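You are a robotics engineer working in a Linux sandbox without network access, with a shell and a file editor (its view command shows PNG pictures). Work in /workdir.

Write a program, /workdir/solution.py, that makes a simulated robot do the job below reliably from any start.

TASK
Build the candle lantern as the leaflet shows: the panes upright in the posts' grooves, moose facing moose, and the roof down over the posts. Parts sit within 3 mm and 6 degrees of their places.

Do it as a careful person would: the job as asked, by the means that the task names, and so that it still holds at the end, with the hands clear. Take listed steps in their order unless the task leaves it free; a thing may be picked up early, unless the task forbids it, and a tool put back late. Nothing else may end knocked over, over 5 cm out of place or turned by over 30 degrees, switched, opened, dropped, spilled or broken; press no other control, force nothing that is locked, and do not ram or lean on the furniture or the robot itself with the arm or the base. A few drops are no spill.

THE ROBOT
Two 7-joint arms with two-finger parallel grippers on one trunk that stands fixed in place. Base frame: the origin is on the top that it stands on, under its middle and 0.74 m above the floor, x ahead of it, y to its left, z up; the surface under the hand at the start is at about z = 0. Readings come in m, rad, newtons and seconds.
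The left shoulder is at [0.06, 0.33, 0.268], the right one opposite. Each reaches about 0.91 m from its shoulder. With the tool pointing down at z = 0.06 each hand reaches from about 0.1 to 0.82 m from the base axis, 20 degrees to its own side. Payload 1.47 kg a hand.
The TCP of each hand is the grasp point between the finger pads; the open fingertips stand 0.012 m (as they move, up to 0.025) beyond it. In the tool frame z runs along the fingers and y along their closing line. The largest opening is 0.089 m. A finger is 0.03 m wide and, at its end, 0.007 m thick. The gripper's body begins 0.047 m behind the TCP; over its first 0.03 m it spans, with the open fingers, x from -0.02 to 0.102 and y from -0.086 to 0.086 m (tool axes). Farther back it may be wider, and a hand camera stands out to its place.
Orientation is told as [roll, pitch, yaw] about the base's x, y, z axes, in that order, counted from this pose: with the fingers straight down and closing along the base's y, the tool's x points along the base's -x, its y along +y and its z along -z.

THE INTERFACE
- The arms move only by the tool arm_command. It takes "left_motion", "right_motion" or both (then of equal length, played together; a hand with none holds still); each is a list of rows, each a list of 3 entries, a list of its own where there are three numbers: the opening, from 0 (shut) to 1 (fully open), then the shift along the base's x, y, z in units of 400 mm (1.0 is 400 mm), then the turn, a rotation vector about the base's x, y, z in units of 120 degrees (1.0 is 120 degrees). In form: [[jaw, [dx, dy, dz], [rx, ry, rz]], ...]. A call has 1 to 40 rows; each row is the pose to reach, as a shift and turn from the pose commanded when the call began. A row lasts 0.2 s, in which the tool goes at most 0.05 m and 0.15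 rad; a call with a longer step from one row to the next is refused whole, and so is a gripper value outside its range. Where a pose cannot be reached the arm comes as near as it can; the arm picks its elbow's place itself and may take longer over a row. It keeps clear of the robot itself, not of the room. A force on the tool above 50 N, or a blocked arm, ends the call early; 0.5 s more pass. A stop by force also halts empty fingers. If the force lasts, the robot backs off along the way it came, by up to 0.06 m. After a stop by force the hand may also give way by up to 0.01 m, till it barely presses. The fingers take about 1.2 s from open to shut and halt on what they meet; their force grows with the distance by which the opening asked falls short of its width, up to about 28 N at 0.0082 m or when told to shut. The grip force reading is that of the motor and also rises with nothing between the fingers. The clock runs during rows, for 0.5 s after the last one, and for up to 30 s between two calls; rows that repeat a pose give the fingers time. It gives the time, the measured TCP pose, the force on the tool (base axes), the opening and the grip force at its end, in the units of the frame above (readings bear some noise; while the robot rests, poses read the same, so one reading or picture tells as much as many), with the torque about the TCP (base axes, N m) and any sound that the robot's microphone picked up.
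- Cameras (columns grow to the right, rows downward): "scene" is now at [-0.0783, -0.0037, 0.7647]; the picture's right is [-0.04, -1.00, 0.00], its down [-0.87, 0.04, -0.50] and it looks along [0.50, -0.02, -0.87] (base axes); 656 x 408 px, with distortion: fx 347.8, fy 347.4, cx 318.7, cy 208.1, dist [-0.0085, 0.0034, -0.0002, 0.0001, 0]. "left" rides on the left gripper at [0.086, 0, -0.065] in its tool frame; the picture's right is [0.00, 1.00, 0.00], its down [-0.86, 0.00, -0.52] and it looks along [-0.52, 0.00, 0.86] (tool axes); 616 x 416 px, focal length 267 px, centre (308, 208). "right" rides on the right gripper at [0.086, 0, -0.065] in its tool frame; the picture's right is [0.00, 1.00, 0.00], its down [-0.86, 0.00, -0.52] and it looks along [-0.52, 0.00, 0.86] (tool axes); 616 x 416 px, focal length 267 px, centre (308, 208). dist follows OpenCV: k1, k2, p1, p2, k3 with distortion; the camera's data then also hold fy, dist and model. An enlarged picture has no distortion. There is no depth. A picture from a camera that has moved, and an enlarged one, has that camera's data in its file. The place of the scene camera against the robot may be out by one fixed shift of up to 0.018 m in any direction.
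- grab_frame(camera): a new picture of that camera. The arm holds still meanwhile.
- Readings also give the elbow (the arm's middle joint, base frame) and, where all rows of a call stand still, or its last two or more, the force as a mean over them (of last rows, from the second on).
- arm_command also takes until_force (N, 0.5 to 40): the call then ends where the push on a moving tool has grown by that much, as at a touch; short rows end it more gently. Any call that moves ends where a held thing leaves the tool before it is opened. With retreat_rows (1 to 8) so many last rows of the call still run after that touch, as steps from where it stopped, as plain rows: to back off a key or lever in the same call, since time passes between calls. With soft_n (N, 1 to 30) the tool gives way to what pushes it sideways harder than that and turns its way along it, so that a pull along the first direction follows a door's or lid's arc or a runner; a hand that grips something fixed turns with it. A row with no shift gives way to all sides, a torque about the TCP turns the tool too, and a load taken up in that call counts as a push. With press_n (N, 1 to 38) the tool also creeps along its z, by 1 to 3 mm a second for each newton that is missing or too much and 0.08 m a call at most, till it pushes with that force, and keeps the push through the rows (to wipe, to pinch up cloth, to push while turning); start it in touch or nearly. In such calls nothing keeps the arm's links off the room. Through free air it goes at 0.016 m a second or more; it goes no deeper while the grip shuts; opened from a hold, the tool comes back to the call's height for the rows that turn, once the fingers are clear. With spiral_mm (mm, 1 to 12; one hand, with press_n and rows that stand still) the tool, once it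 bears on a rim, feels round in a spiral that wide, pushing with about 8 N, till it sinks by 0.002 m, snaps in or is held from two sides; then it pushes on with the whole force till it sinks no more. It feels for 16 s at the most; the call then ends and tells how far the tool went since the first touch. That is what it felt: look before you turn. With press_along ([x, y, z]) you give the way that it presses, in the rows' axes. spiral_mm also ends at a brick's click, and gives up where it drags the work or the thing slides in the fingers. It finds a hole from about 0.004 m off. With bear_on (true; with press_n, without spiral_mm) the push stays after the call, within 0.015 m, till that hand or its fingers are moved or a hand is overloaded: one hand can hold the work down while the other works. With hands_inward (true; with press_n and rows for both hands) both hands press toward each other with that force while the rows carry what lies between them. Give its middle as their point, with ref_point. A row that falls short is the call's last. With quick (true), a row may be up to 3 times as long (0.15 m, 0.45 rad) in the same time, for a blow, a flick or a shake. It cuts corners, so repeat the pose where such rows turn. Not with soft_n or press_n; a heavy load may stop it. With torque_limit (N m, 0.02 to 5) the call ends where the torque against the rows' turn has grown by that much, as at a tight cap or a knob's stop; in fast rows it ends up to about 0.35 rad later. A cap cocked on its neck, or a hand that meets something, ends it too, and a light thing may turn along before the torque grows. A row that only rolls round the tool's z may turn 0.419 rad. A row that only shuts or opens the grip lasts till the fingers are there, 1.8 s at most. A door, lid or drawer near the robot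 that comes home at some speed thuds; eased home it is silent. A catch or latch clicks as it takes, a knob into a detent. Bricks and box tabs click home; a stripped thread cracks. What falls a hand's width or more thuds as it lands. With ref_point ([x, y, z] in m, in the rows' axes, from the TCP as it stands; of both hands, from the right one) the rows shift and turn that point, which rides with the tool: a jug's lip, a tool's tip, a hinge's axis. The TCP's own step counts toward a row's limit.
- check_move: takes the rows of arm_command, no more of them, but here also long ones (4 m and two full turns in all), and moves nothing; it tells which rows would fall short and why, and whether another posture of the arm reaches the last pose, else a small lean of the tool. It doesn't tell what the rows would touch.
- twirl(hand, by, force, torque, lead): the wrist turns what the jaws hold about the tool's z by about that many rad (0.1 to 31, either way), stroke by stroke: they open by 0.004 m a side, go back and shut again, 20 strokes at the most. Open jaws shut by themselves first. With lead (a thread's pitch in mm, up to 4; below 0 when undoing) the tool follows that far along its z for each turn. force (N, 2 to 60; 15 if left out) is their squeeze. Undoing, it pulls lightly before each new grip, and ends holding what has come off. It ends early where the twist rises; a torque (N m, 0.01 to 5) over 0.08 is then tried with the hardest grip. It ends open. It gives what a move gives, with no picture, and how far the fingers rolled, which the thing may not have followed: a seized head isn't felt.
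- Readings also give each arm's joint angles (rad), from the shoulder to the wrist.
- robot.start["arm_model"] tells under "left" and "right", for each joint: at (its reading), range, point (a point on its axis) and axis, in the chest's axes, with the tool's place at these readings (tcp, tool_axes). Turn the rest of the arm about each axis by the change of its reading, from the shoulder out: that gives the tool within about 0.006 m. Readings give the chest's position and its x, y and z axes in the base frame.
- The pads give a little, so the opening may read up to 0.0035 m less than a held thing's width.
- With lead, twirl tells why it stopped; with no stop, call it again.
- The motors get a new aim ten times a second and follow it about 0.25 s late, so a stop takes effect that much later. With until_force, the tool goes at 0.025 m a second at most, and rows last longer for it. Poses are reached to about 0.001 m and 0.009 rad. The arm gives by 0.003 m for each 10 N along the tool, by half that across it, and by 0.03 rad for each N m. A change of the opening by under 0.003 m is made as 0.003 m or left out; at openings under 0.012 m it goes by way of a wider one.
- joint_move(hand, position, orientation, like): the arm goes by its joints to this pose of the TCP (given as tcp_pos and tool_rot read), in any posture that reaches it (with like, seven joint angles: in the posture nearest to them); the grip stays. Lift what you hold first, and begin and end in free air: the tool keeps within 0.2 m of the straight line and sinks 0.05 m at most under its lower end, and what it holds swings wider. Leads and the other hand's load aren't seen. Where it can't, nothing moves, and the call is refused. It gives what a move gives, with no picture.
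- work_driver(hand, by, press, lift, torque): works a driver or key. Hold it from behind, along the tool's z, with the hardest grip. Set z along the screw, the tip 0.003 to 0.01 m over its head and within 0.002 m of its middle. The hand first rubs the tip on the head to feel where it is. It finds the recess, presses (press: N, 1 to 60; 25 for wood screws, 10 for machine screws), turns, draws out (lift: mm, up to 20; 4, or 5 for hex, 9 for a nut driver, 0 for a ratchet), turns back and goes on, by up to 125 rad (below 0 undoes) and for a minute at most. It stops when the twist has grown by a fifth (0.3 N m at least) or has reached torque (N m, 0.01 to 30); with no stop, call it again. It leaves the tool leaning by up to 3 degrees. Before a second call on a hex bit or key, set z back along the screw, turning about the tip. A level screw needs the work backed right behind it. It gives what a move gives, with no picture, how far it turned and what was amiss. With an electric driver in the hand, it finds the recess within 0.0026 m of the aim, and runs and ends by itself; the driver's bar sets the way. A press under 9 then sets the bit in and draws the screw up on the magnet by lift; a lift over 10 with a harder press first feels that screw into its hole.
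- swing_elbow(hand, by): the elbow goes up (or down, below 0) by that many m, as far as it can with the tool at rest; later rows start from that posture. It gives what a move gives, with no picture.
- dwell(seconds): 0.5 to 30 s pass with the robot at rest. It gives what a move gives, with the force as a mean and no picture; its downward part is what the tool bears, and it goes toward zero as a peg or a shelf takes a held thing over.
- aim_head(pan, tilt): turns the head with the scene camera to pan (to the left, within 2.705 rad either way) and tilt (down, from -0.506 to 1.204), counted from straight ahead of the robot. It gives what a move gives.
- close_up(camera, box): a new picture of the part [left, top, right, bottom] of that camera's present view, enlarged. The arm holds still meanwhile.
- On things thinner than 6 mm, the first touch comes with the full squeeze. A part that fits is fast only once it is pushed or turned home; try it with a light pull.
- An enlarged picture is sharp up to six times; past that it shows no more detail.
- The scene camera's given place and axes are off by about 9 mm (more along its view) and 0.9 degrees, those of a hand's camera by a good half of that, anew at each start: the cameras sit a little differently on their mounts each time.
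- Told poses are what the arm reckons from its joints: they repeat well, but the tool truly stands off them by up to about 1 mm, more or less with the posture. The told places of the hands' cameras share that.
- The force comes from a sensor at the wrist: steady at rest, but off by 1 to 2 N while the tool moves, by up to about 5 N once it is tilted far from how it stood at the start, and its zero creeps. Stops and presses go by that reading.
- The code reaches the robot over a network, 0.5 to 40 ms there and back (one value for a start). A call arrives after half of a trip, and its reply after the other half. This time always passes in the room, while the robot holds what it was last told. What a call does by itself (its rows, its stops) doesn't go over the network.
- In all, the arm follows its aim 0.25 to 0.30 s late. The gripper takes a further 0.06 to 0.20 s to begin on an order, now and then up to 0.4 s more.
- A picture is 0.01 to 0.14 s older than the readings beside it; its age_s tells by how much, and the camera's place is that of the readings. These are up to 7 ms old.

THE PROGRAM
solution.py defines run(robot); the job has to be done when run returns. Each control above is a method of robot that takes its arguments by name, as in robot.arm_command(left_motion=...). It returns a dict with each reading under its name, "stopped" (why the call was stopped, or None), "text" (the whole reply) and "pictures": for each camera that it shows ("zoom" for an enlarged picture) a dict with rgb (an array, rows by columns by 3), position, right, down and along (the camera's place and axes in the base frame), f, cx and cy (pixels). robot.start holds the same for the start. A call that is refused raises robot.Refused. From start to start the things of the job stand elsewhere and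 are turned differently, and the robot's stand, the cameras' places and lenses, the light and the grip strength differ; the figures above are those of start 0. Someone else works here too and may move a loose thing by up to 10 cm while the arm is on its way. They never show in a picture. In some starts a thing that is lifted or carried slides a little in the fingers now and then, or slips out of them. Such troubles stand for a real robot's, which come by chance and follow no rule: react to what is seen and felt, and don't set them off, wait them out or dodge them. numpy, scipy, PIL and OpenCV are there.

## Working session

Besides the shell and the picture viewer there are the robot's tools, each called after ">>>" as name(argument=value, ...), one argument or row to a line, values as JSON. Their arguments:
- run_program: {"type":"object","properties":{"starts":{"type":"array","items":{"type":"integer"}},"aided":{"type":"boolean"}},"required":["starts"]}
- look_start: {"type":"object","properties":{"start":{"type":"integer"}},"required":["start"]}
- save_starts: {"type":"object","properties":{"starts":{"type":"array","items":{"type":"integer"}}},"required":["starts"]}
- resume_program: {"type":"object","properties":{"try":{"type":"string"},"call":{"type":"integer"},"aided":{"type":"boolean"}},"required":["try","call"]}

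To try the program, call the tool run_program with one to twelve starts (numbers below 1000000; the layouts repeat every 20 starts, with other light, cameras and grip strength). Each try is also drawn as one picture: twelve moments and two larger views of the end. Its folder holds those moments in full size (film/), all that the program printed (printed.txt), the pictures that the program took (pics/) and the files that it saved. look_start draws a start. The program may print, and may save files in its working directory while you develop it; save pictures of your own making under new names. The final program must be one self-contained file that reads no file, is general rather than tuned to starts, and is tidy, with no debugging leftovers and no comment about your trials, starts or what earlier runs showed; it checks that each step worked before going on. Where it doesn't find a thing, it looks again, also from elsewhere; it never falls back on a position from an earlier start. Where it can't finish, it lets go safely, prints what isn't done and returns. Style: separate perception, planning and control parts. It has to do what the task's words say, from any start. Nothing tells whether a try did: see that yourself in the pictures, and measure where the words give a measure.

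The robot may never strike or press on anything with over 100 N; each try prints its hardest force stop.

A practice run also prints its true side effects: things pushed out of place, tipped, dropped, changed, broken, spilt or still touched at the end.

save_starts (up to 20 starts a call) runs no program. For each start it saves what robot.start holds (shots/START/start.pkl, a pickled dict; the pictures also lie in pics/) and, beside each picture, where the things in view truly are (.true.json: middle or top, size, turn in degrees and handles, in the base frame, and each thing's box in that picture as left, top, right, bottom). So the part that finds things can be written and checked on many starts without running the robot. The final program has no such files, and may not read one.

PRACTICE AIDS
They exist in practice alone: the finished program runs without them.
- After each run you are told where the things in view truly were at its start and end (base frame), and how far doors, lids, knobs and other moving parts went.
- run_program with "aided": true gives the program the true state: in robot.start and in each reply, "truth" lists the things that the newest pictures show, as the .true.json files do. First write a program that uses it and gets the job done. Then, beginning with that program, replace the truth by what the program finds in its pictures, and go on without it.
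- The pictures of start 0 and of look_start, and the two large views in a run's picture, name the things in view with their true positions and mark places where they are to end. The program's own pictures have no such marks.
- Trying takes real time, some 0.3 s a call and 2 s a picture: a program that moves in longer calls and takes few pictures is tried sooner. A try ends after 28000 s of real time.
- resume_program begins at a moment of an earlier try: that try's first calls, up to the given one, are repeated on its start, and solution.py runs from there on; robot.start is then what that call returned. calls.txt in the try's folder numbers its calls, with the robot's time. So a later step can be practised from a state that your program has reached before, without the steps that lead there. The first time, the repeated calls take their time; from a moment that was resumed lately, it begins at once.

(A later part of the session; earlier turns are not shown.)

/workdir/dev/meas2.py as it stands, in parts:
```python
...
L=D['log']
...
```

View /workdir/m1.png

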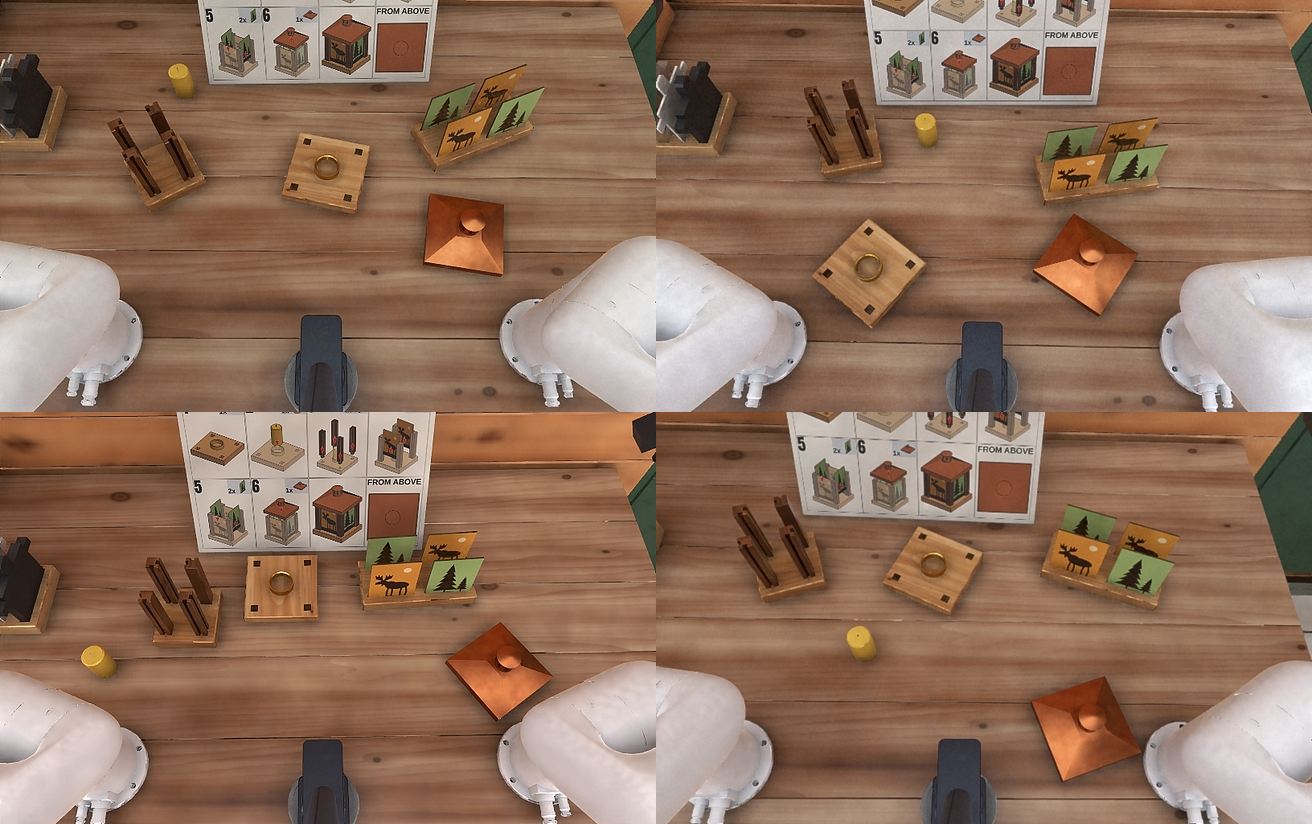

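```bash
cd /workdir; ls; ls dev runs shots; cat dev/p1_geom.py; cat dev/exp_head.py
```

```text
dev
m1.png
m2.png
m3.png
m4.png
m5.png
mont.py
pics
runs
shots
solution.py
start0
dev:
cal0.pkl
col.py
exp_head.py
meas1.py
meas2.py
meas3.py
meas4.py
p1_geom.py

runs:
002_start0
003_start0
004_start0
005_start0
006_start0
007_start3
008_start0
008_start1
008_start2
008_start20
008_start21
008_start3
008_start4
008_start5
008_start6
008_start7
008_start8
008_start9

shots:
0
1
2
3
4
5
6
7
8
9
"""Builds the candle lantern: candle, four posts, two moose panes, two pine panes, roof.

The file has five parts: geometry, the shapes of the parts, perception, planning, control, and
last the job itself.  Lengths are in metres, angles in radians, poses are 4 x 4 matrices.
"""
import itertools
from dataclasses import dataclass, field

import cv2
import numpy as np
from scipy import ndimage
from scipy.optimize import least_squares
from scipy.spatial import ConvexHull
from scipy.spatial.transform import Rotation

# ======================================================================================
# Geometry
# ======================================================================================

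MM = 0.001
QUARTER = np.pi / 2
UP = np.array([0.0, 0.0, 1.0])


def pose(position=(0, 0, 0), turn=(0, 0, 0)):
    """The pose with this position and this rotation vector."""
    T = np.eye(4)
    T[:3, :3] = Rotation.from_rotvec(turn).as_matrix()
    T[:3, 3] = position
    return T


def upright(x, y, z=0.0, yaw=0.0):
    return pose((x, y, z), (0, 0, yaw))


def inverse(T):
    out = np.eye(4)
    out[:3, :3] = T[:3, :3].T
    out[:3, 3] = -T[:3, :3].T @ T[:3, 3]
    return out


def apply(T, points):
    return np.asarray(points, float) @ T[:3, :3].T + T[:3, 3]


def shifted(T, shift):
    """The pose moved along the base's axes."""
    return pose(shift) @ T


def nudged(T, x, pivot=(0, 0, 0)):
    """The pose shifted by x[:3] and turned by x[3:6] about a pivot, all in its own axes."""
    pivot = np.asarray(pivot, float)
    return T @ pose(pivot + x[:3], x[3:6]) @ pose(-pivot)


def yaw_of(T):
    return np.arctan2(T[1, 0], T[0, 0])


def lean_of(T):
    return np.arccos(np.clip(T[2, 2], -1, 1))


def turn_between(A, B):
    """The rotation vector, in the base's axes, that takes A's axes to B's."""
    return Rotation.from_matrix(B[:3, :3] @ A[:3, :3].T).as_rotvec()


def wrap(angle, period=2 * np.pi):
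    return (angle + period / 2) % period - period / 2


def unit(v):
    v = np.asarray(v, float)
    return v / np.maximum(np.linalg.norm(v, axis=-1, keepdims=True), 1e-12)


def quarter_turns():
    return [upright(0, 0, 0, k * QUARTER) for k in range(4)]


class Solid:
    """A convex body: the points p with normals @ p <= offsets."""

    def __init__(self, normals, offsets):
        self.normals, self.offsets = np.asarray(normals, float), np.asarray(offsets, float)

    @classmethod
    def box(cls, low, high):
        return cls(np.vstack([np.eye(3), -np.eye(3)]), np.r_[high, -np.asarray(low)])

    @classmethod
    def hull(cls, points):
        planes = np.unique(np.round(ConvexHull(points).equations, 7), axis=0)
        return cls(planes[:, :3], -planes[:, 3])

    def at(self, T):
        normals = self.normals @ T[:3, :3].T
        return Solid(normals, self.offsets + normals @ T[:3, 3])

    def gap(self, points):
        """A lower bound of each point's distance from the body; below 0 inside."""
        return (points @ self.normals.T - self.offsets).max(axis=-1)

    def hides(self, eye, points, grown):
        """Which of the points lie behind the body, seen from the eye."""
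        start = self.normals @ eye - self.offsets - grown
        rate = (points - eye) @ self.normals.T
        rate = np.where(np.abs(rate) < 1e-12, 1e-12, rate)
        crossing = -start / rate
        enter = np.where(rate < 0, crossing, 0).max(axis=1)
        leave = np.where(rate > 0, crossing, 1).min(axis=1)
        return enter < leave
import numpy as np, time, pickle
from scipy.spatial.transform import Rotation as Rot
np.set_printoptions(suppress=True,precision=4,linewidth=200)
R0=np.diag([-1.,1,-1])
def Rz(a): return Rot.from_euler('z',a).as_matrix()
def toolR(yaw,pitch=0,roll=0):
    return Rz(yaw)@Rot.from_euler('xy',[roll,pitch]).as_matrix()@R0
CAMP=np.array([0.086,0,-0.065]); a_=np.radians(31.1)
CAMR=np.array([[0,1,0],[-np.cos(a_),0,-np.sin(a_)],[-np.sin(a_),0,np.cos(a_)]]).T
class Bot:
    def __init__(s,robot):
        s.robot=robot; s.r=robot.start; s.jaw={'left':1.0,'right':1.0}; s.c={}
        for h in s.jaw:
            s.jaw[h]=min(1,s.r[h+'_grip_width']/0.0888); s.c[h]=s.pose(h)
        s.scene=robot.start['pictures'].get('scene') if 'pictures' in robot.start else None
    def pose(s,h):
        return np.array(s.r[h+'_tcp_pos']), Rot.from_euler('xyz',s.r[h+'_tool_rot']).as_matrix()@R0
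    def show(s,h,tag=''):
        p1,Rb=s.pose(h); p,R=s.c[h]; r=s.r
        print(tag,'t',r['t'],'stop',r['stopped'],'at',p1,'err',np.round((p1-p)*1e3,1),np.round(Rot.from_matrix(Rb@R.T).as_rotvec()*1e3,0),'F',r[h+'_force'],'T',r[h+'_ft_torque'],'w',r[h+'_grip_width'],r[h+'_gripper_force'],'q',r[h+'_joint angles'])
    def move(s,h,p=None,R=None,jaw=None,step=0.04,astep=0.13,hold=0,**k):
        p0,Ra=s.c[h]
        if jaw is not None: s.jaw[h]=jaw
        p=p0 if p is None else np.array(p,float); R=Ra if R is None else R
        d=p-p0
        w=Rot.from_matrix(R@Ra.T).as_rotvec()
        n=int(max(1,np.ceil(np.linalg.norm(d)/step),np.ceil(np.linalg.norm(w)/astep)))
        rows=[[float(s.jaw[h]),list(d*(i+1)/n/0.4),list(w*(i+1)/n/np.radians(120))] for i in range(n)]
        rows+= [rows[-1]]*hold
        s.r=s.robot.arm_command(**{h+'_motion':rows},**k)
        s.c[h]=(p,R)
        s.show(h)
        if s.r['stopped']: s.c[h]=s.pose(h); print(s.r['text'])
        return s.r
    def dwell(s,h,t=0.5):
        s.r=s.robot.dwell(seconds=t); s.show(h,'dwell')
    def zoom(s,cam,P,half):
        if cam=='scene':
            pic=s.scene; W,H=656,408
        else:
            p,R=s.pose(cam); C=R@CAMR; W,H=616,416
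            pic=dict(position=p+R@CAMP,right=C[:,0],down=C[:,1],along=C[:,2],f=267.2,cx=308,cy=208)
        d=np.array(P)-pic['position']; z=d@pic['along']
        u=pic['cx']+pic['f']*(d@pic['right'])/z; v=pic['cy']+pic['f']*(d@pic['down'])/z
        hw=min(half*pic['f']/z,W/2); hh=hw*H/W
        u=np.clip(u,hw,W-hw); v=np.clip(v,hh,H-hh)
        return s.robot.close_up(camera=cam,box=[max(0,float(u-hw)),max(0,float(v-hh)),min(W,float(u+hw)),min(H,float(v+hh))])
def things(r,name): return [t for t in r['truth'] if t['name']==name]
```

```bash
cd /workdir; cat dev/col.py; cat dev/meas4.py | head -150
```

```text
exec(open('dev/p1_geom.py').read())
import pickle,glob
from PIL import Image
np.set_printoptions(suppress=True,precision=3,linewidth=200)
fs=sorted(glob.glob('runs/008_*/survey.pkl'))
def ramp(v,a,b): return np.clip((v-a)/(b-a),0,1)
def feats(rgb):
    L=np.log(cv2.GaussianBlur(rgb.astype(np.float32),(0,0),0.7)+4)
    a=L[...,0]-L[...,1]; b=L[...,1]-L[...,2]; l=L[...,:2].mean(-1)
    wood=(abs(a-.31)<.12)&(abs(b-.28)<.12)
    a=a-np.median(a[wood])+.30; b=b-np.median(b[wood])+.27; l=l-np.median(l[wood])
    F=dict(yellow=ramp(b,.6,.85)*ramp(a,.33,.25)*ramp(a,0.02,.08),
      orange=ramp(b,.62,.8)*ramp(a,.27,.35)*ramp(a-b,-.15,-.3),
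      green=ramp(a,.14,.04)*ramp(b,.2,.32),
      copper=ramp(a,.41,.5)*ramp(a-b,-.35,-.2)*ramp(L[...,0]-np.median(L[...,0][wood]),-.6,-.35),
      dark=ramp(l,-.25,-.6)*ramp(a+b,.25,.45),
      pale=ramp(b,.33,.43)*ramp(a,.45,.38)*ramp(b,.8,.65)*ramp(l,-.2,0)*ramp(a,.15,.22),
      white=ramp(abs(a)+abs(b),.28,.16)*ramp(l,-.1,.1))
    return F
ims=[]
for f in fs:
    D=pickle.load(open(f,'rb')); p=D['raw']; F=feats(p['rgb'])
    t=[t for t in D['truth'] if 'lantern leaf' in t['name']][0]
    m=cv2.morphologyEx((F['white']>.5).astype(np.uint8),cv2.MORPH_CLOSE,np.ones((3,3))); m[170:]=0; m[:,:170]=0; m[:,470:]=0
    c=max(cv2.findContours(m,cv2.RETR_EXTERNAL,cv2.CHAIN_APPROX_NONE)[0],key=cv2.contourArea)
    q=cv2.approxPolyDP(cv2.convexHull(c),5,True)[:,0]+.5
    out=[]
    for u,v in q:
        z=0.003 if v>q[:,1].mean() else .265
        d=p['along']+p['right']*(u-p['cx'])/p['f']+p['down']*(v-p['cy'])/p['f']; P=p['position']+d*(z-p['position'][2])/d[2]
        out.append(apply(inverse(upright(*t['centre'][:2],0,np.radians(t['yaw']+90))),P))
    print(np.array(out).ravel())
for f,k in[(fs[0],'zoom'),(fs[5],'zoom'),(fs[2],'left'),(fs[10],'right')]:
    rgb=pickle.load(open(f,'rb'))[k]['rgb'][:412,:616]; F=feats(rgb)
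    col=dict(yellow=(255,255,0),orange=(255,0,255),green=(0,255,0),copper=(255,0,0),dark=(0,80,255),pale=(0,160,160),white=(200,200,200))
    o=sum(F[n][...,None]*np.array(c) for n,c in col.items()).clip(0,255).astype(np.uint8)
    ims.append(np.hstack([rgb,o]))
Image.fromarray(np.vstack(ims)).save('m1.png')
src=open('dev/meas2.py').read().split("if __name__")[0]; exec(src)
# panes (z is 2 mm low in this calibration)
def pane(x,v):
    cx,cy,yaw,z,tilt,w,t=x
    T=upright(cx,cy,z,yaw)@pose(turn=(tilt,0,0))
    S=loop([(w,t,0),(-w,t,0),(-w,-t,0),(w,-t,0)])+[(np.array([a*w,b*t,0]),np.array([a*w,b*t,-.085])) for a in(1,-1) for b in(1,-1)]
    return tf(T,S)
so=lambda x:[Solid.box([-x[5],-x[6],-.112],[x[5],x[6],0]).at(upright(x[0],x[1],x[3],x[2])@pose(turn=(x[4],0,0)))]
for t0 in(.03,-.03):
  x=shapefit([L[i] for i in(31,32,33,34)],pane,[.387-t0*.056*np.cos(np.radians(24)),-.234-t0*.056*np.sin(np.radians(24)),np.radians(-66),.116,t0,.0405,.0015],'cx cy yaw z tilt w t'.split(),solids=so,reach=(6,4,3,2),draw='m1.png' if t0>0 else 'm3.png')
def roof(x,v):
    cx,cy,yaw,h,zs,ht,zt,rc,zc=x
    S=sq(h,zs)+sq(h,-.002)+sq(ht,zt)+circ(rc,zc)+[(np.array([a*h,b*h,zs]),np.array([a*ht,b*ht,zt])) for a in(1,-1) for b in(1,-1)]
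    return tf(upright(cx,cy,0,yaw),S)
def so(x):
    cx,cy,yaw,h,zs,ht,zt,rc,zc=x
    return [Solid.hull([a for a,b in sq(h,zs)+sq(h,-.002)+sq(ht,zt)]).at(upright(cx,cy,0,yaw)),Solid.hull([a for a,b in circ(rc,zc)+circ(rc-.003,zt)]).at(upright(cx,cy,0,yaw))]
x=shapefit([L[i] for i in(35,36)],roof,[.231,-.232,np.radians(81),.0615,.012,.02,.038,.0186,.062],'cx cy yaw h zs ht zt rc zc'.split(),solids=so,reach=(8,6,4,3,2),draw='m2.png')
Image.fromarray(L[19]['pic']['rgb']).save('m4.png')
```

```bash
cd /workdir; python3 - <<'E'
import re
s=open('dev/col.py').read()
s=s.replace("""    t=[t for t in D['truth'] if 'lantern leaf' in t['name']][0]""","""    import json,re
    S=int(re.search(r'start(\\d+)',f).group(1)); J=json.load(open(f'shots/{S%20}/pics/000_scene.true.json'))
    J=J if isinstance(J,list) else J.get('things',J)
    t=[t for t in J if 'lantern leaf' in t['name']][0]""")
open('dev/col.py','w').write(s)
E
head -c 1500 shots/0/pics/000_scene.true.json; echo; python3 dev/col.py
```

```text
{"time_s": 0.0, "things": [{"name": "lantern base", "centre": [0.344, -0.007, 0.017], "size": [0.128, 0.128, 0.034], "yaw": 77.0, "tilt": 0, "foot_top_z": [0.0, 0.034], "box": [278, 180, 338, 236]}, {"name": "pillar candle", "centre": [0.524, 0.261, 0.03], "size": [0.036, 0.036, 0.06], "yaw": 84.0, "tilt": 0, "foot_top_z": [0.0, 0.06], "box": [197, 137, 216, 160]}, {"name": "grooved post", "centre": [0.3, 0.28, 0.075], "size": [0.02, 0.02, 0.129], "yaw": -59.0, "tilt": 0, "foot_top_z": [0.01, 0.139], "box": [165, 196, 194, 230]}, {"name": "grooved post", "centre": [0.351, 0.311, 0.075], "size": [0.02, 0.02, 0.129], "yaw": 31.0, "tilt": 0, "foot_top_z": [0.01, 0.139], "box": [155, 176, 184, 208]}, {"name": "grooved post", "centre": [0.331, 0.229, 0.075], "size": [0.02, 0.02, 0.129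], "yaw": 31.0, "tilt": 0, "foot_top_z": [0.01, 0.139], "box": [191, 182, 217, 217]}, {"name": "grooved post", "centre": [0.382, 0.26, 0.075], "size": [0.02, 0.02, 0.129], "yaw": -149.0, "tilt": 0, "foot_top_z": [0.01, 0.139], "box": [181, 164, 199, 196]}, {"name": "moose pane", "centre": [0.387, -0.234, 0.062], "size": [0.081, 0.003, 0.112], "yaw": -66.0, "tilt": 2, "foot_top_z": [0.006, 0.118], "box": [383, 158, 419, 194]}, {"name": "pine pane", "centre": [0.427, -0.325, 0.062], "size": [0.081, 0.003, 0.112], "yaw": -66.0, "tilt": 2, "foot_top_z": [0.006, 0.118], "box": [417, 144, 454, 180]}, {"name": "moose pane", "centre": [0.478, -0.303, 0.062], "size": [0.081, 0.003, 0.112], "yaw": -66.0, "tilt"
[ 0.061 -0.2    0.265 -0.08  -0.199  0.003 -0.077  0.218  0.003  0.068  0.216  0.265]
[ 0.033  0.194  0.265  0.03  -0.199  0.265 -0.097 -0.202  0.003 -0.093  0.205  0.003]
[ 0.029 -0.208  0.265 -0.1   -0.209  0.003 -0.093  0.198  0.003  0.036  0.19   0.265]
[ 0.015 -0.208  0.265 -0.105 -0.215  0.003 -0.105  0.188  0.003  0.018  0.178  0.265]
[ 0.04   0.203  0.265  0.037 -0.195  0.265 -0.089 -0.195  0.003 -0.088  0.213  0.003]
[ 0.006 -0.179  0.265 -0.112 -0.185  0.003 -0.116  0.214  0.003  0.002  0.204  0.265]
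[ 0.019  0.202  0.265  0.018 -0.192  0.265 -0.107 -0.194  0.003 -0.11   0.213  0.003]
[ 0.033 -0.199  0.265 -0.098 -0.206  0.003 -0.097  0.204  0.003  0.031  0.199  0.265]
[ 0.068  0.246  0.265  0.059 -0.179  0.265 -0.089 -0.177  0.003 -0.081  0.253  0.003]
[ 0.037 -0.213  0.265 -0.099 -0.214  0.003 -0.091  0.2    0.003  0.044  0.193  0.265]
[ 0.047  0.205  0.265  0.048 -0.202  0.265 -0.057 -0.213  0.003 -0.091 -0.041  0.003 -0.088  0.204  0.003]
[ 0.04   0.218  0.265  0.018 -0.181  0.265 -0.103 -0.177  0.003 -0.094  0.23   0.003]
```

View /workdir/m1.png

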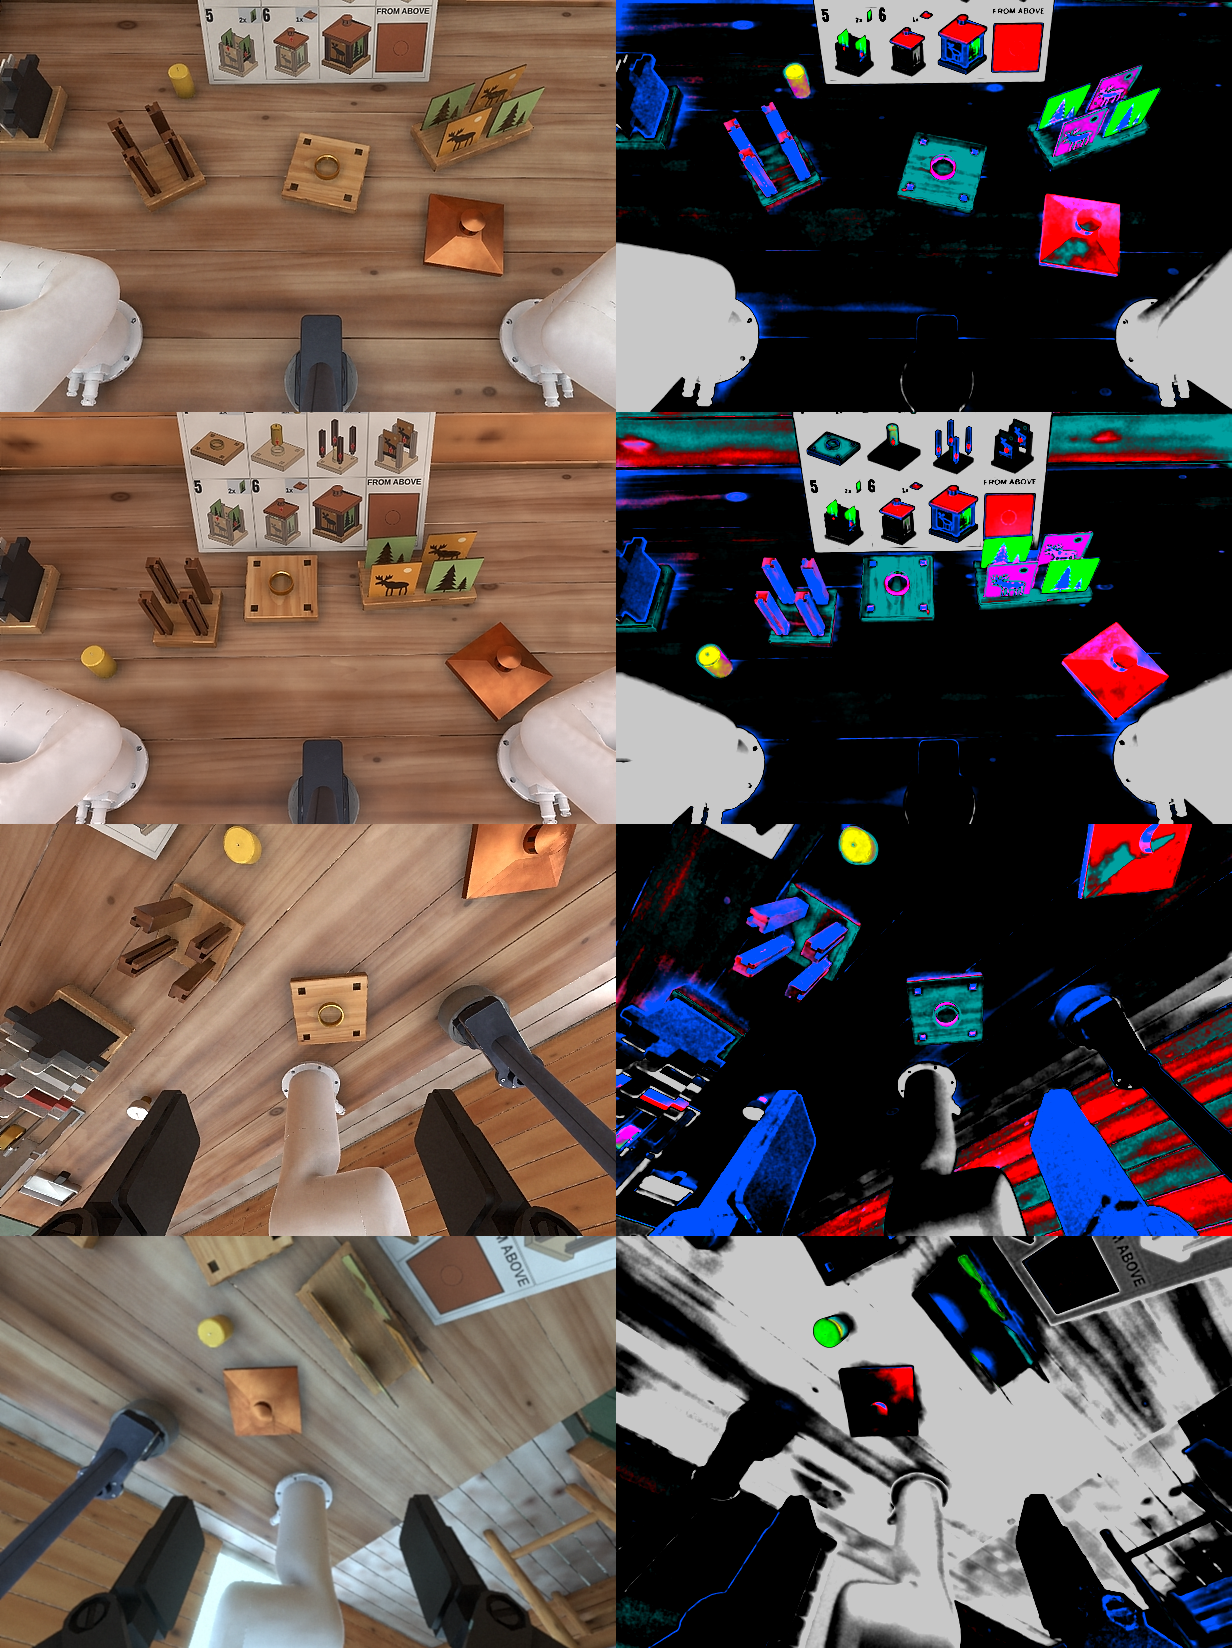

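```bash
cd /workdir; python3 - <<'E'
import pickle,glob,numpy as np
from PIL import Image
fs=sorted(glob.glob('runs/008_*/survey.pkl'))
ims=[]
for f in fs:
    D=pickle.load(open(f,'rb'))
    row=[]
    o=f[9:17]
    for k in('zoom','left','right'):
        p=D[k]; g=np.array([(x,y,0) for x in np.arange(.1,.5,.01) for y in np.arange(-.35,.35,.01)])
        d=g-p['position']; z=d@p['along']; u=(p['cx']+p['f']*(d@p['right'])/z).astype(int); v=(p['cy']+p['f']*(d@p['down'])/z).astype(int)
        ok=(z>0)&(u>=0)&(v>=0)&(u<616)&(v<412)
        c=p['rgb'][v[ok],u[ok]].astype(float); L=np.log(c+4)
        o+=' | %s %s a %.2f b %.2f'%(k,np.median(c,0),np.median(L[:,0]-L[:,1]),np.median(L[:,1]-L[:,2]))
        row.append(np.array(Image.fromarray(p['rgb'][:412,:616]).resize((308,206))))
    print(o)
    ims.append(np.hstack(row))
Image.fromarray(np.hstack([np.vstack(ims[:6]),np.vstack(ims[6:])])).save('m1.png')
E
```

```text
start0/s | zoom [134.  96.  70.] a 0.32 b 0.29 | left [150. 119.  98.] a 0.23 b 0.19 | right [151. 113.  90.] a 0.28 b 0.20
start1/s | zoom [156. 110.  79.] a 0.34 b 0.29 | left [167. 127. 101.] a 0.26 b 0.20 | right [149. 115.  91.] a 0.25 b 0.21
start2/s | zoom [139. 102.  76.] a 0.30 b 0.26 | left [171. 132. 104.] a 0.25 b 0.20 | right [161. 126.  99.] a 0.24 b 0.21
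start20/ | zoom [145.5 106.   76. ] a 0.31 b 0.30 | left [151. 114.  90.] a 0.27 b 0.22 | right [172. 133. 107.] a 0.25 b 0.19
start21/ | zoom [158. 112.  82.] a 0.33 b 0.28 | left [147. 110.  88.] a 0.28 b 0.19 | right [143. 109.  87.] a 0.26 b 0.19
start3/s | zoom [140.  99.  71.] a 0.34 b 0.28 | left [142. 107.  83.] a 0.27 b 0.21 | right [144. 103.  79.] a 0.32 b 0.22
start4/s | zoom [148. 105.  77.] a 0.32 b 0.28 | left [137.  102.   81.5] a 0.28 b 0.20 | right [150. 116.  92.] a 0.25 b 0.18
start5/s | zoom [124.  89.  66.] a 0.32 b 0.26 | left [127.  96.  76.] a 0.26 b 0.19 | right [156. 120.  95.] a 0.25 b 0.20
start6/s | zoom [140. 101.  73.] a 0.32 b 0.27 | left [162. 125.  98.] a 0.25 b 0.21 | right [140. 107.  87.] a 0.25 b 0.18
start7/s | zoom [148.  106.5  76. ] a 0.32 b 0.29 | left [161. 125.  98.] a 0.25 b 0.22 | right [154. 111.  84.] a 0.32 b 0.26
start8/s | zoom [147. 105.  77.] a 0.32 b 0.28 | left [151. 117.  88.] a 0.25 b 0.25 | right [133. 124. 108.] a 0.07 b 0.09
start9/s | zoom [144. 106.  76.] a 0.30 b 0.30 | left [171. 134. 106.] a 0.24 b 0.19 | right [152. 116.  89.] a 0.26 b 0.23
```

View /workdir/m1.png

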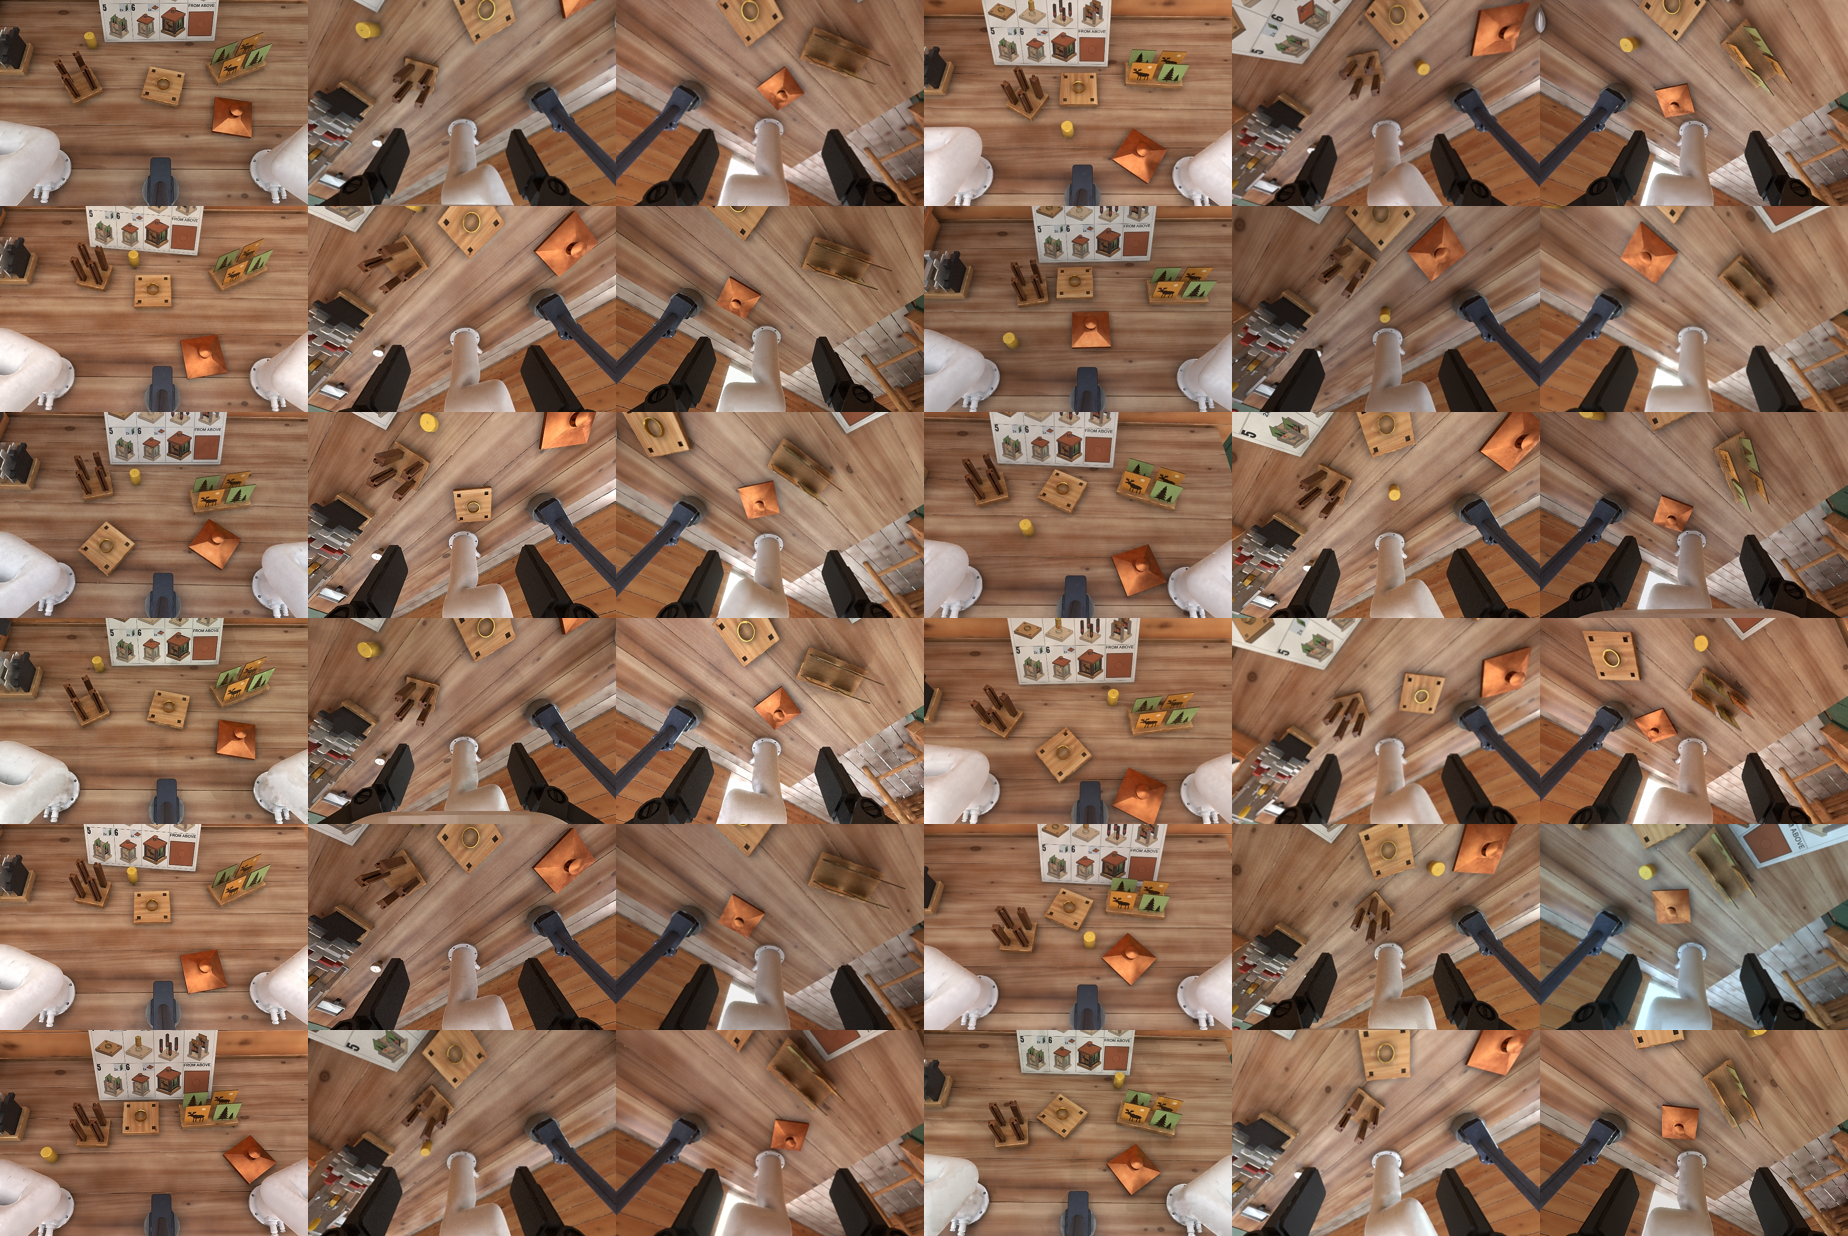

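```bash
cd /workdir; cat dev/meas2.py | head -70; ls runs/004_start0/pics | tr '\n' ' '; python3 - <<'E'
import pickle,numpy as np
from PIL import Image
D=pickle.load(open('/workdir/runs/006_start0/views.pkl','rb')); L=D['log']
for i,l in enumerate(L): print(i,l['tag'],l['cam'],round(l['pic']['f']),np.round(l['read'][l['cam']+'_tcp_pos'],3) if l['cam']!='scene' else '',np.round(l['read'][l['cam']+'_tool_rot'],2) if l['cam']!='scene' else '')
ims=[L[i]['pic']['rgb'][:412,:616] for i in(2,10,12,14,16,19,31,33,35)]
Image.fromarray(np.vstack([np.hstack(ims[i:i+3]) for i in(0,3,6)])).save('/workdir/m1.png')
E
```

```text
exec(open('dev/p1_geom.py').read())
import pickle
from PIL import Image
np.set_printoptions(suppress=True,precision=3,linewidth=200)
D=pickle.load(open('runs/006_start0/views.pkl','rb')); CAL=pickle.load(open('dev/cal0.pkl','rb'))
a=np.arcsin(0.517); CR=np.array([[0,1,0],[-np.cos(a),0,-np.sin(a)],[-np.sin(a),0,np.cos(a)]]).T
def cam(v):
    p=v['pic'];h=v['cam'];x=CAL[h,'tcp']
    R=np.array([p['right'],p['down'],p['along']]).T; u,_,w=np.linalg.svd(R); R=u@w
    t=np.array(v['read'][h+'_tcp_pos'])+R@CR.T@[0.0864,0,-0.065]
    T=np.eye(4);T[:3,:3]=R@Rotation.from_rotvec(x[:3]).as_matrix();T[:3,3]=t+R@x[3:6]; return T
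def proj(v,P):
    p=v['pic'];c=apply(inverse(v['T']),P); return np.stack([p['cx']-.5+p['f']*c[:,0]/c[:,2],p['cy']-.5+p['f']*c[:,1]/c[:,2]],1)
for v in D['log']:
    if v['cam']!='scene': v['T']=cam(v)
def rect(v,T,hx,hy,res):
    xs=np.arange(-hx,hx+1e-9,res); ys=np.arange(hy,-hy-1e-9,-res)
    X,Y=np.meshgrid(xs,ys); P=apply(T,np.stack([X.ravel(),Y.ravel(),0*X.ravel()],1))
    uv=proj(v,P).astype(np.float32).reshape(*X.shape,2)
    return cv2.remap(v['pic']['rgb'],uv[...,0],uv[...,1],cv2.INTER_CUBIC)
def shapefit(views,segs,x0,names,reach=(8,4,2.5),draw=None,solids=None):
    x=np.array(x0,float)
    for R in reach:
        obs=[]
        for v in views:
            L=cv2.GaussianBlur(np.log(v['pic']['rgb'].astype(np.float32)+10),(0,0),0.8)
            S=segs(x,v)
            for k,(a,b) in enumerate(S):
                uv=proj(v,np.array([a,b])); l=np.linalg.norm(uv[1]-uv[0])
                if l<6: continue
                n=max(1,int(l/14))
                for s in (np.arange(n)+.5)/n:
                    P=a+(b-a)*s
                    if solids and any(q.hides(v['T'][:3,3],P[None],-0.0001)[0] for q in solids(x)): continue
                    c=proj(v,P[None])[0]; t=unit(uv[1]-uv[0]); nn=np.array([t[1],-t[0]])
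                    if not(8<c[0]<608 and 8<c[1]<408): continue
                    ds=np.arange(-R-1,R+1.01,.25); ts=np.linspace(-1,1,7)*min(5,l/3)
                    G=(c+ds[None,:,None]*nn+ts[:,None,None]*t).astype(np.float32)
                    pr=cv2.remap(L,G[...,0],G[...,1],cv2.INTER_CUBIC).mean(0)
                    g=np.linalg.norm(ndimage.gaussian_filter1d(pr,2,axis=0,order=1),axis=1)*4
                    i=np.argmax(g[4:-4])+4
                    if g[i]>0.025 and 4<i<len(g)-5: obs.append((v,k,s,c+ds[i]*nn,nn))
        def f(x):
            cache={};r=[]
            for v in views:
                o=[o for o in obs if o[0] is v]
                if not o: continue
                S=np.array(segs(x,v)); k=[q[1] for q in o]; s=np.array([q[2] for q in o])[:,None]
                r.append(np.sum((proj(v,S[k,0]*(1-s)+S[k,1]*s)-[q[3] for q in o])*[q[4] for q in o],1))
            return np.r_[np.concatenate(r),(x-x0)*20]
        s=least_squares(f,x,x_scale=1e-3,loss='cauchy',f_scale=0.7); x=s.x
    print('n',len(obs),'med',np.median(abs(s.fun)),{n:round(float(q*1e3),2) for n,q in zip(names,x)})
    if draw:
        ims=[]
        for v in views:
            im=cv2.resize(v['pic']['rgb'],None,fx=1,fy=1).copy()
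            for a,b in segs(x,v):
                for P in a+(b-a)*np.linspace(0,1,12)[:,None]:
                    if solids and any(q.hides(v['T'][:3,3],P[None],-0.0001)[0] for q in solids(x)): continue
                    u=proj(v,P[None])[0]
                    if 0<=u[0]<615 and 0<=u[1]<415: im[int(round(u[1])),int(round(u[0]))]=(0,255,255)
            ims.append(im)
        while len(ims)%2: ims.append(ims[0]*0)
        Image.fromarray(np.vstack([np.hstack(ims[i:i+2]) for i in range(0,len(ims),2)])).save(draw)
    return x
def loop(P): return [(np.array(P[i],float),np.array(P[(i+1)%len(P)],float)) for i in range(len(P))]
def sq(h,z): return loop([(h,h,z),(-h,h,z),(-h,-h,z),(h,-h,z)])
def circ(r,z,n=24): return loop([(r*np.cos(a),r*np.sin(a),z) for a in np.arange(n)*2*np.pi/n])
def tf(T,S): return [(apply(T,a),apply(T,b)) for a,b in S]
L=D['log']
000_left.json 000_left.png 000_right.json 000_right.png 000_scene.json 000_scene.png 008_zoom.json 008_zoom.png 009_zoom.json 009_zoom.png 010_zoom.json 010_zoom.png 011_zoom.json 011_zoom.png 013_zoom.json 013_zoom.png 016_left.json 016_left.png 019_left.json 019_left.png 024_left.json 024_left.png 025_zoom.json 025_zoom.png 026_zoom.json 026_zoom.png 030_right.json 030_right.png 034_zoom.json 034_zoom.png 035_zoom.json 035_zoom.png 038_zoom.json 038_zoom.png 041_zoom.json 041_zoom.png 044_right.json 044_right.png 048_right.json 048_right.png 050_zoom.json 050_zoom.png 051_left.json 051_left.png 052_scene.json 052_scene.png 0 base left 719 [ 0.341 -0.007  0.242] [ 0.  0. -0.]
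1 base left 534 [ 0.407 -0.006  0.194] [0. 0. 0.]
2 base left 622 [0.349 0.002 0.204] [-0. -0.  1.]
3 base left 622 [0.34  0.002 0.203] [0. 0. 2.]
4 base left 622 [ 0.335 -0.005  0.203] [0. 0. 3.]
5 base left 622 [ 0.338 -0.014  0.204] [-0.    0.   -2.28]
6 base left 812 [0.353 0.004 0.28 ] [-0.    0.   -2.29]
7 base left 789 [ 0.326 -0.004  0.288] [0. 0. 3.]
8 base left 788 [0.345 0.012 0.288] [-0.   0.   1.5]
9 posts left 654 [0.345 0.337 0.273] [-0.   0.   1.5]
10 posts left 702 [0.314 0.274 0.265] [-0.  0.  3.]
11 posts left 702 [0.365 0.283 0.265] [0.  0.  0.5]
12 post left 1370 [0.405 0.274 0.204] [ 0.   -0.    0.54]
13 post left 1597 [0.341 0.236 0.181] [-0.   -0.    0.54]
14 post left 1376 [0.287 0.303 0.204] [-0.    0.    2.12]
15 post left 1597 [0.325 0.24  0.181] [-0.    0.    2.12]
16 post left 1599 [0.337 0.218 0.182] [-0.    0.   -1.03]
17 post left 1599 [0.32  0.223 0.181] [ 0.    0.   -2.61]
18 post left 1550 [0.306 0.27  0.198] [0.   0.   2.11]
19 candle left 1524 [0.507 0.236 0.241] [0. 0. 1.]
20 base scene 2005  
21 base right 717 [ 0.341 -0.007  0.241] [-0.  0. -0.]
22 base right 534 [ 0.406 -0.007  0.194] [ 0.  0. -0.]
23 base right 622 [ 0.349 -0.014  0.203] [ 0.  0. -1.]
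24 base right 622 [ 0.34  -0.015  0.204] [ 0.  0. -2.]
25 base right 622 [ 0.335 -0.008  0.203] [ 0.  0. -3.]
26 base right 622 [ 0.338 -0.     0.203] [0.   0.   2.28]
27 base right 814 [ 0.354 -0.018  0.28 ] [0.   0.   2.28]
28 base right 789 [ 0.325 -0.01   0.288] [ 0.  0. -3.]
29 base right 789 [ 0.346 -0.025  0.288] [ 0.   0.  -1.5]
30 panes right 482 [ 0.447 -0.302  0.27 ] [-0.   -0.   -1.15]
31 panes right 512 [ 0.483 -0.246  0.231] [-0.    0.   -2.72]
32 panes right 512 [ 0.378 -0.274  0.231] [ 0.   -0.    0.12]
33 pane right 667 [ 0.392 -0.245  0.16 ] [ 0.   -0.   -1.15]
34 pane right 668 [ 0.376 -0.239  0.161] [ 0.    0.   -2.72]
35 roof right 690 [ 0.233 -0.23   0.256] [ 0.   0.  -2.5]
36 roof right 709 [ 0.2   -0.183  0.233] [ 0.  0. -1.]
```

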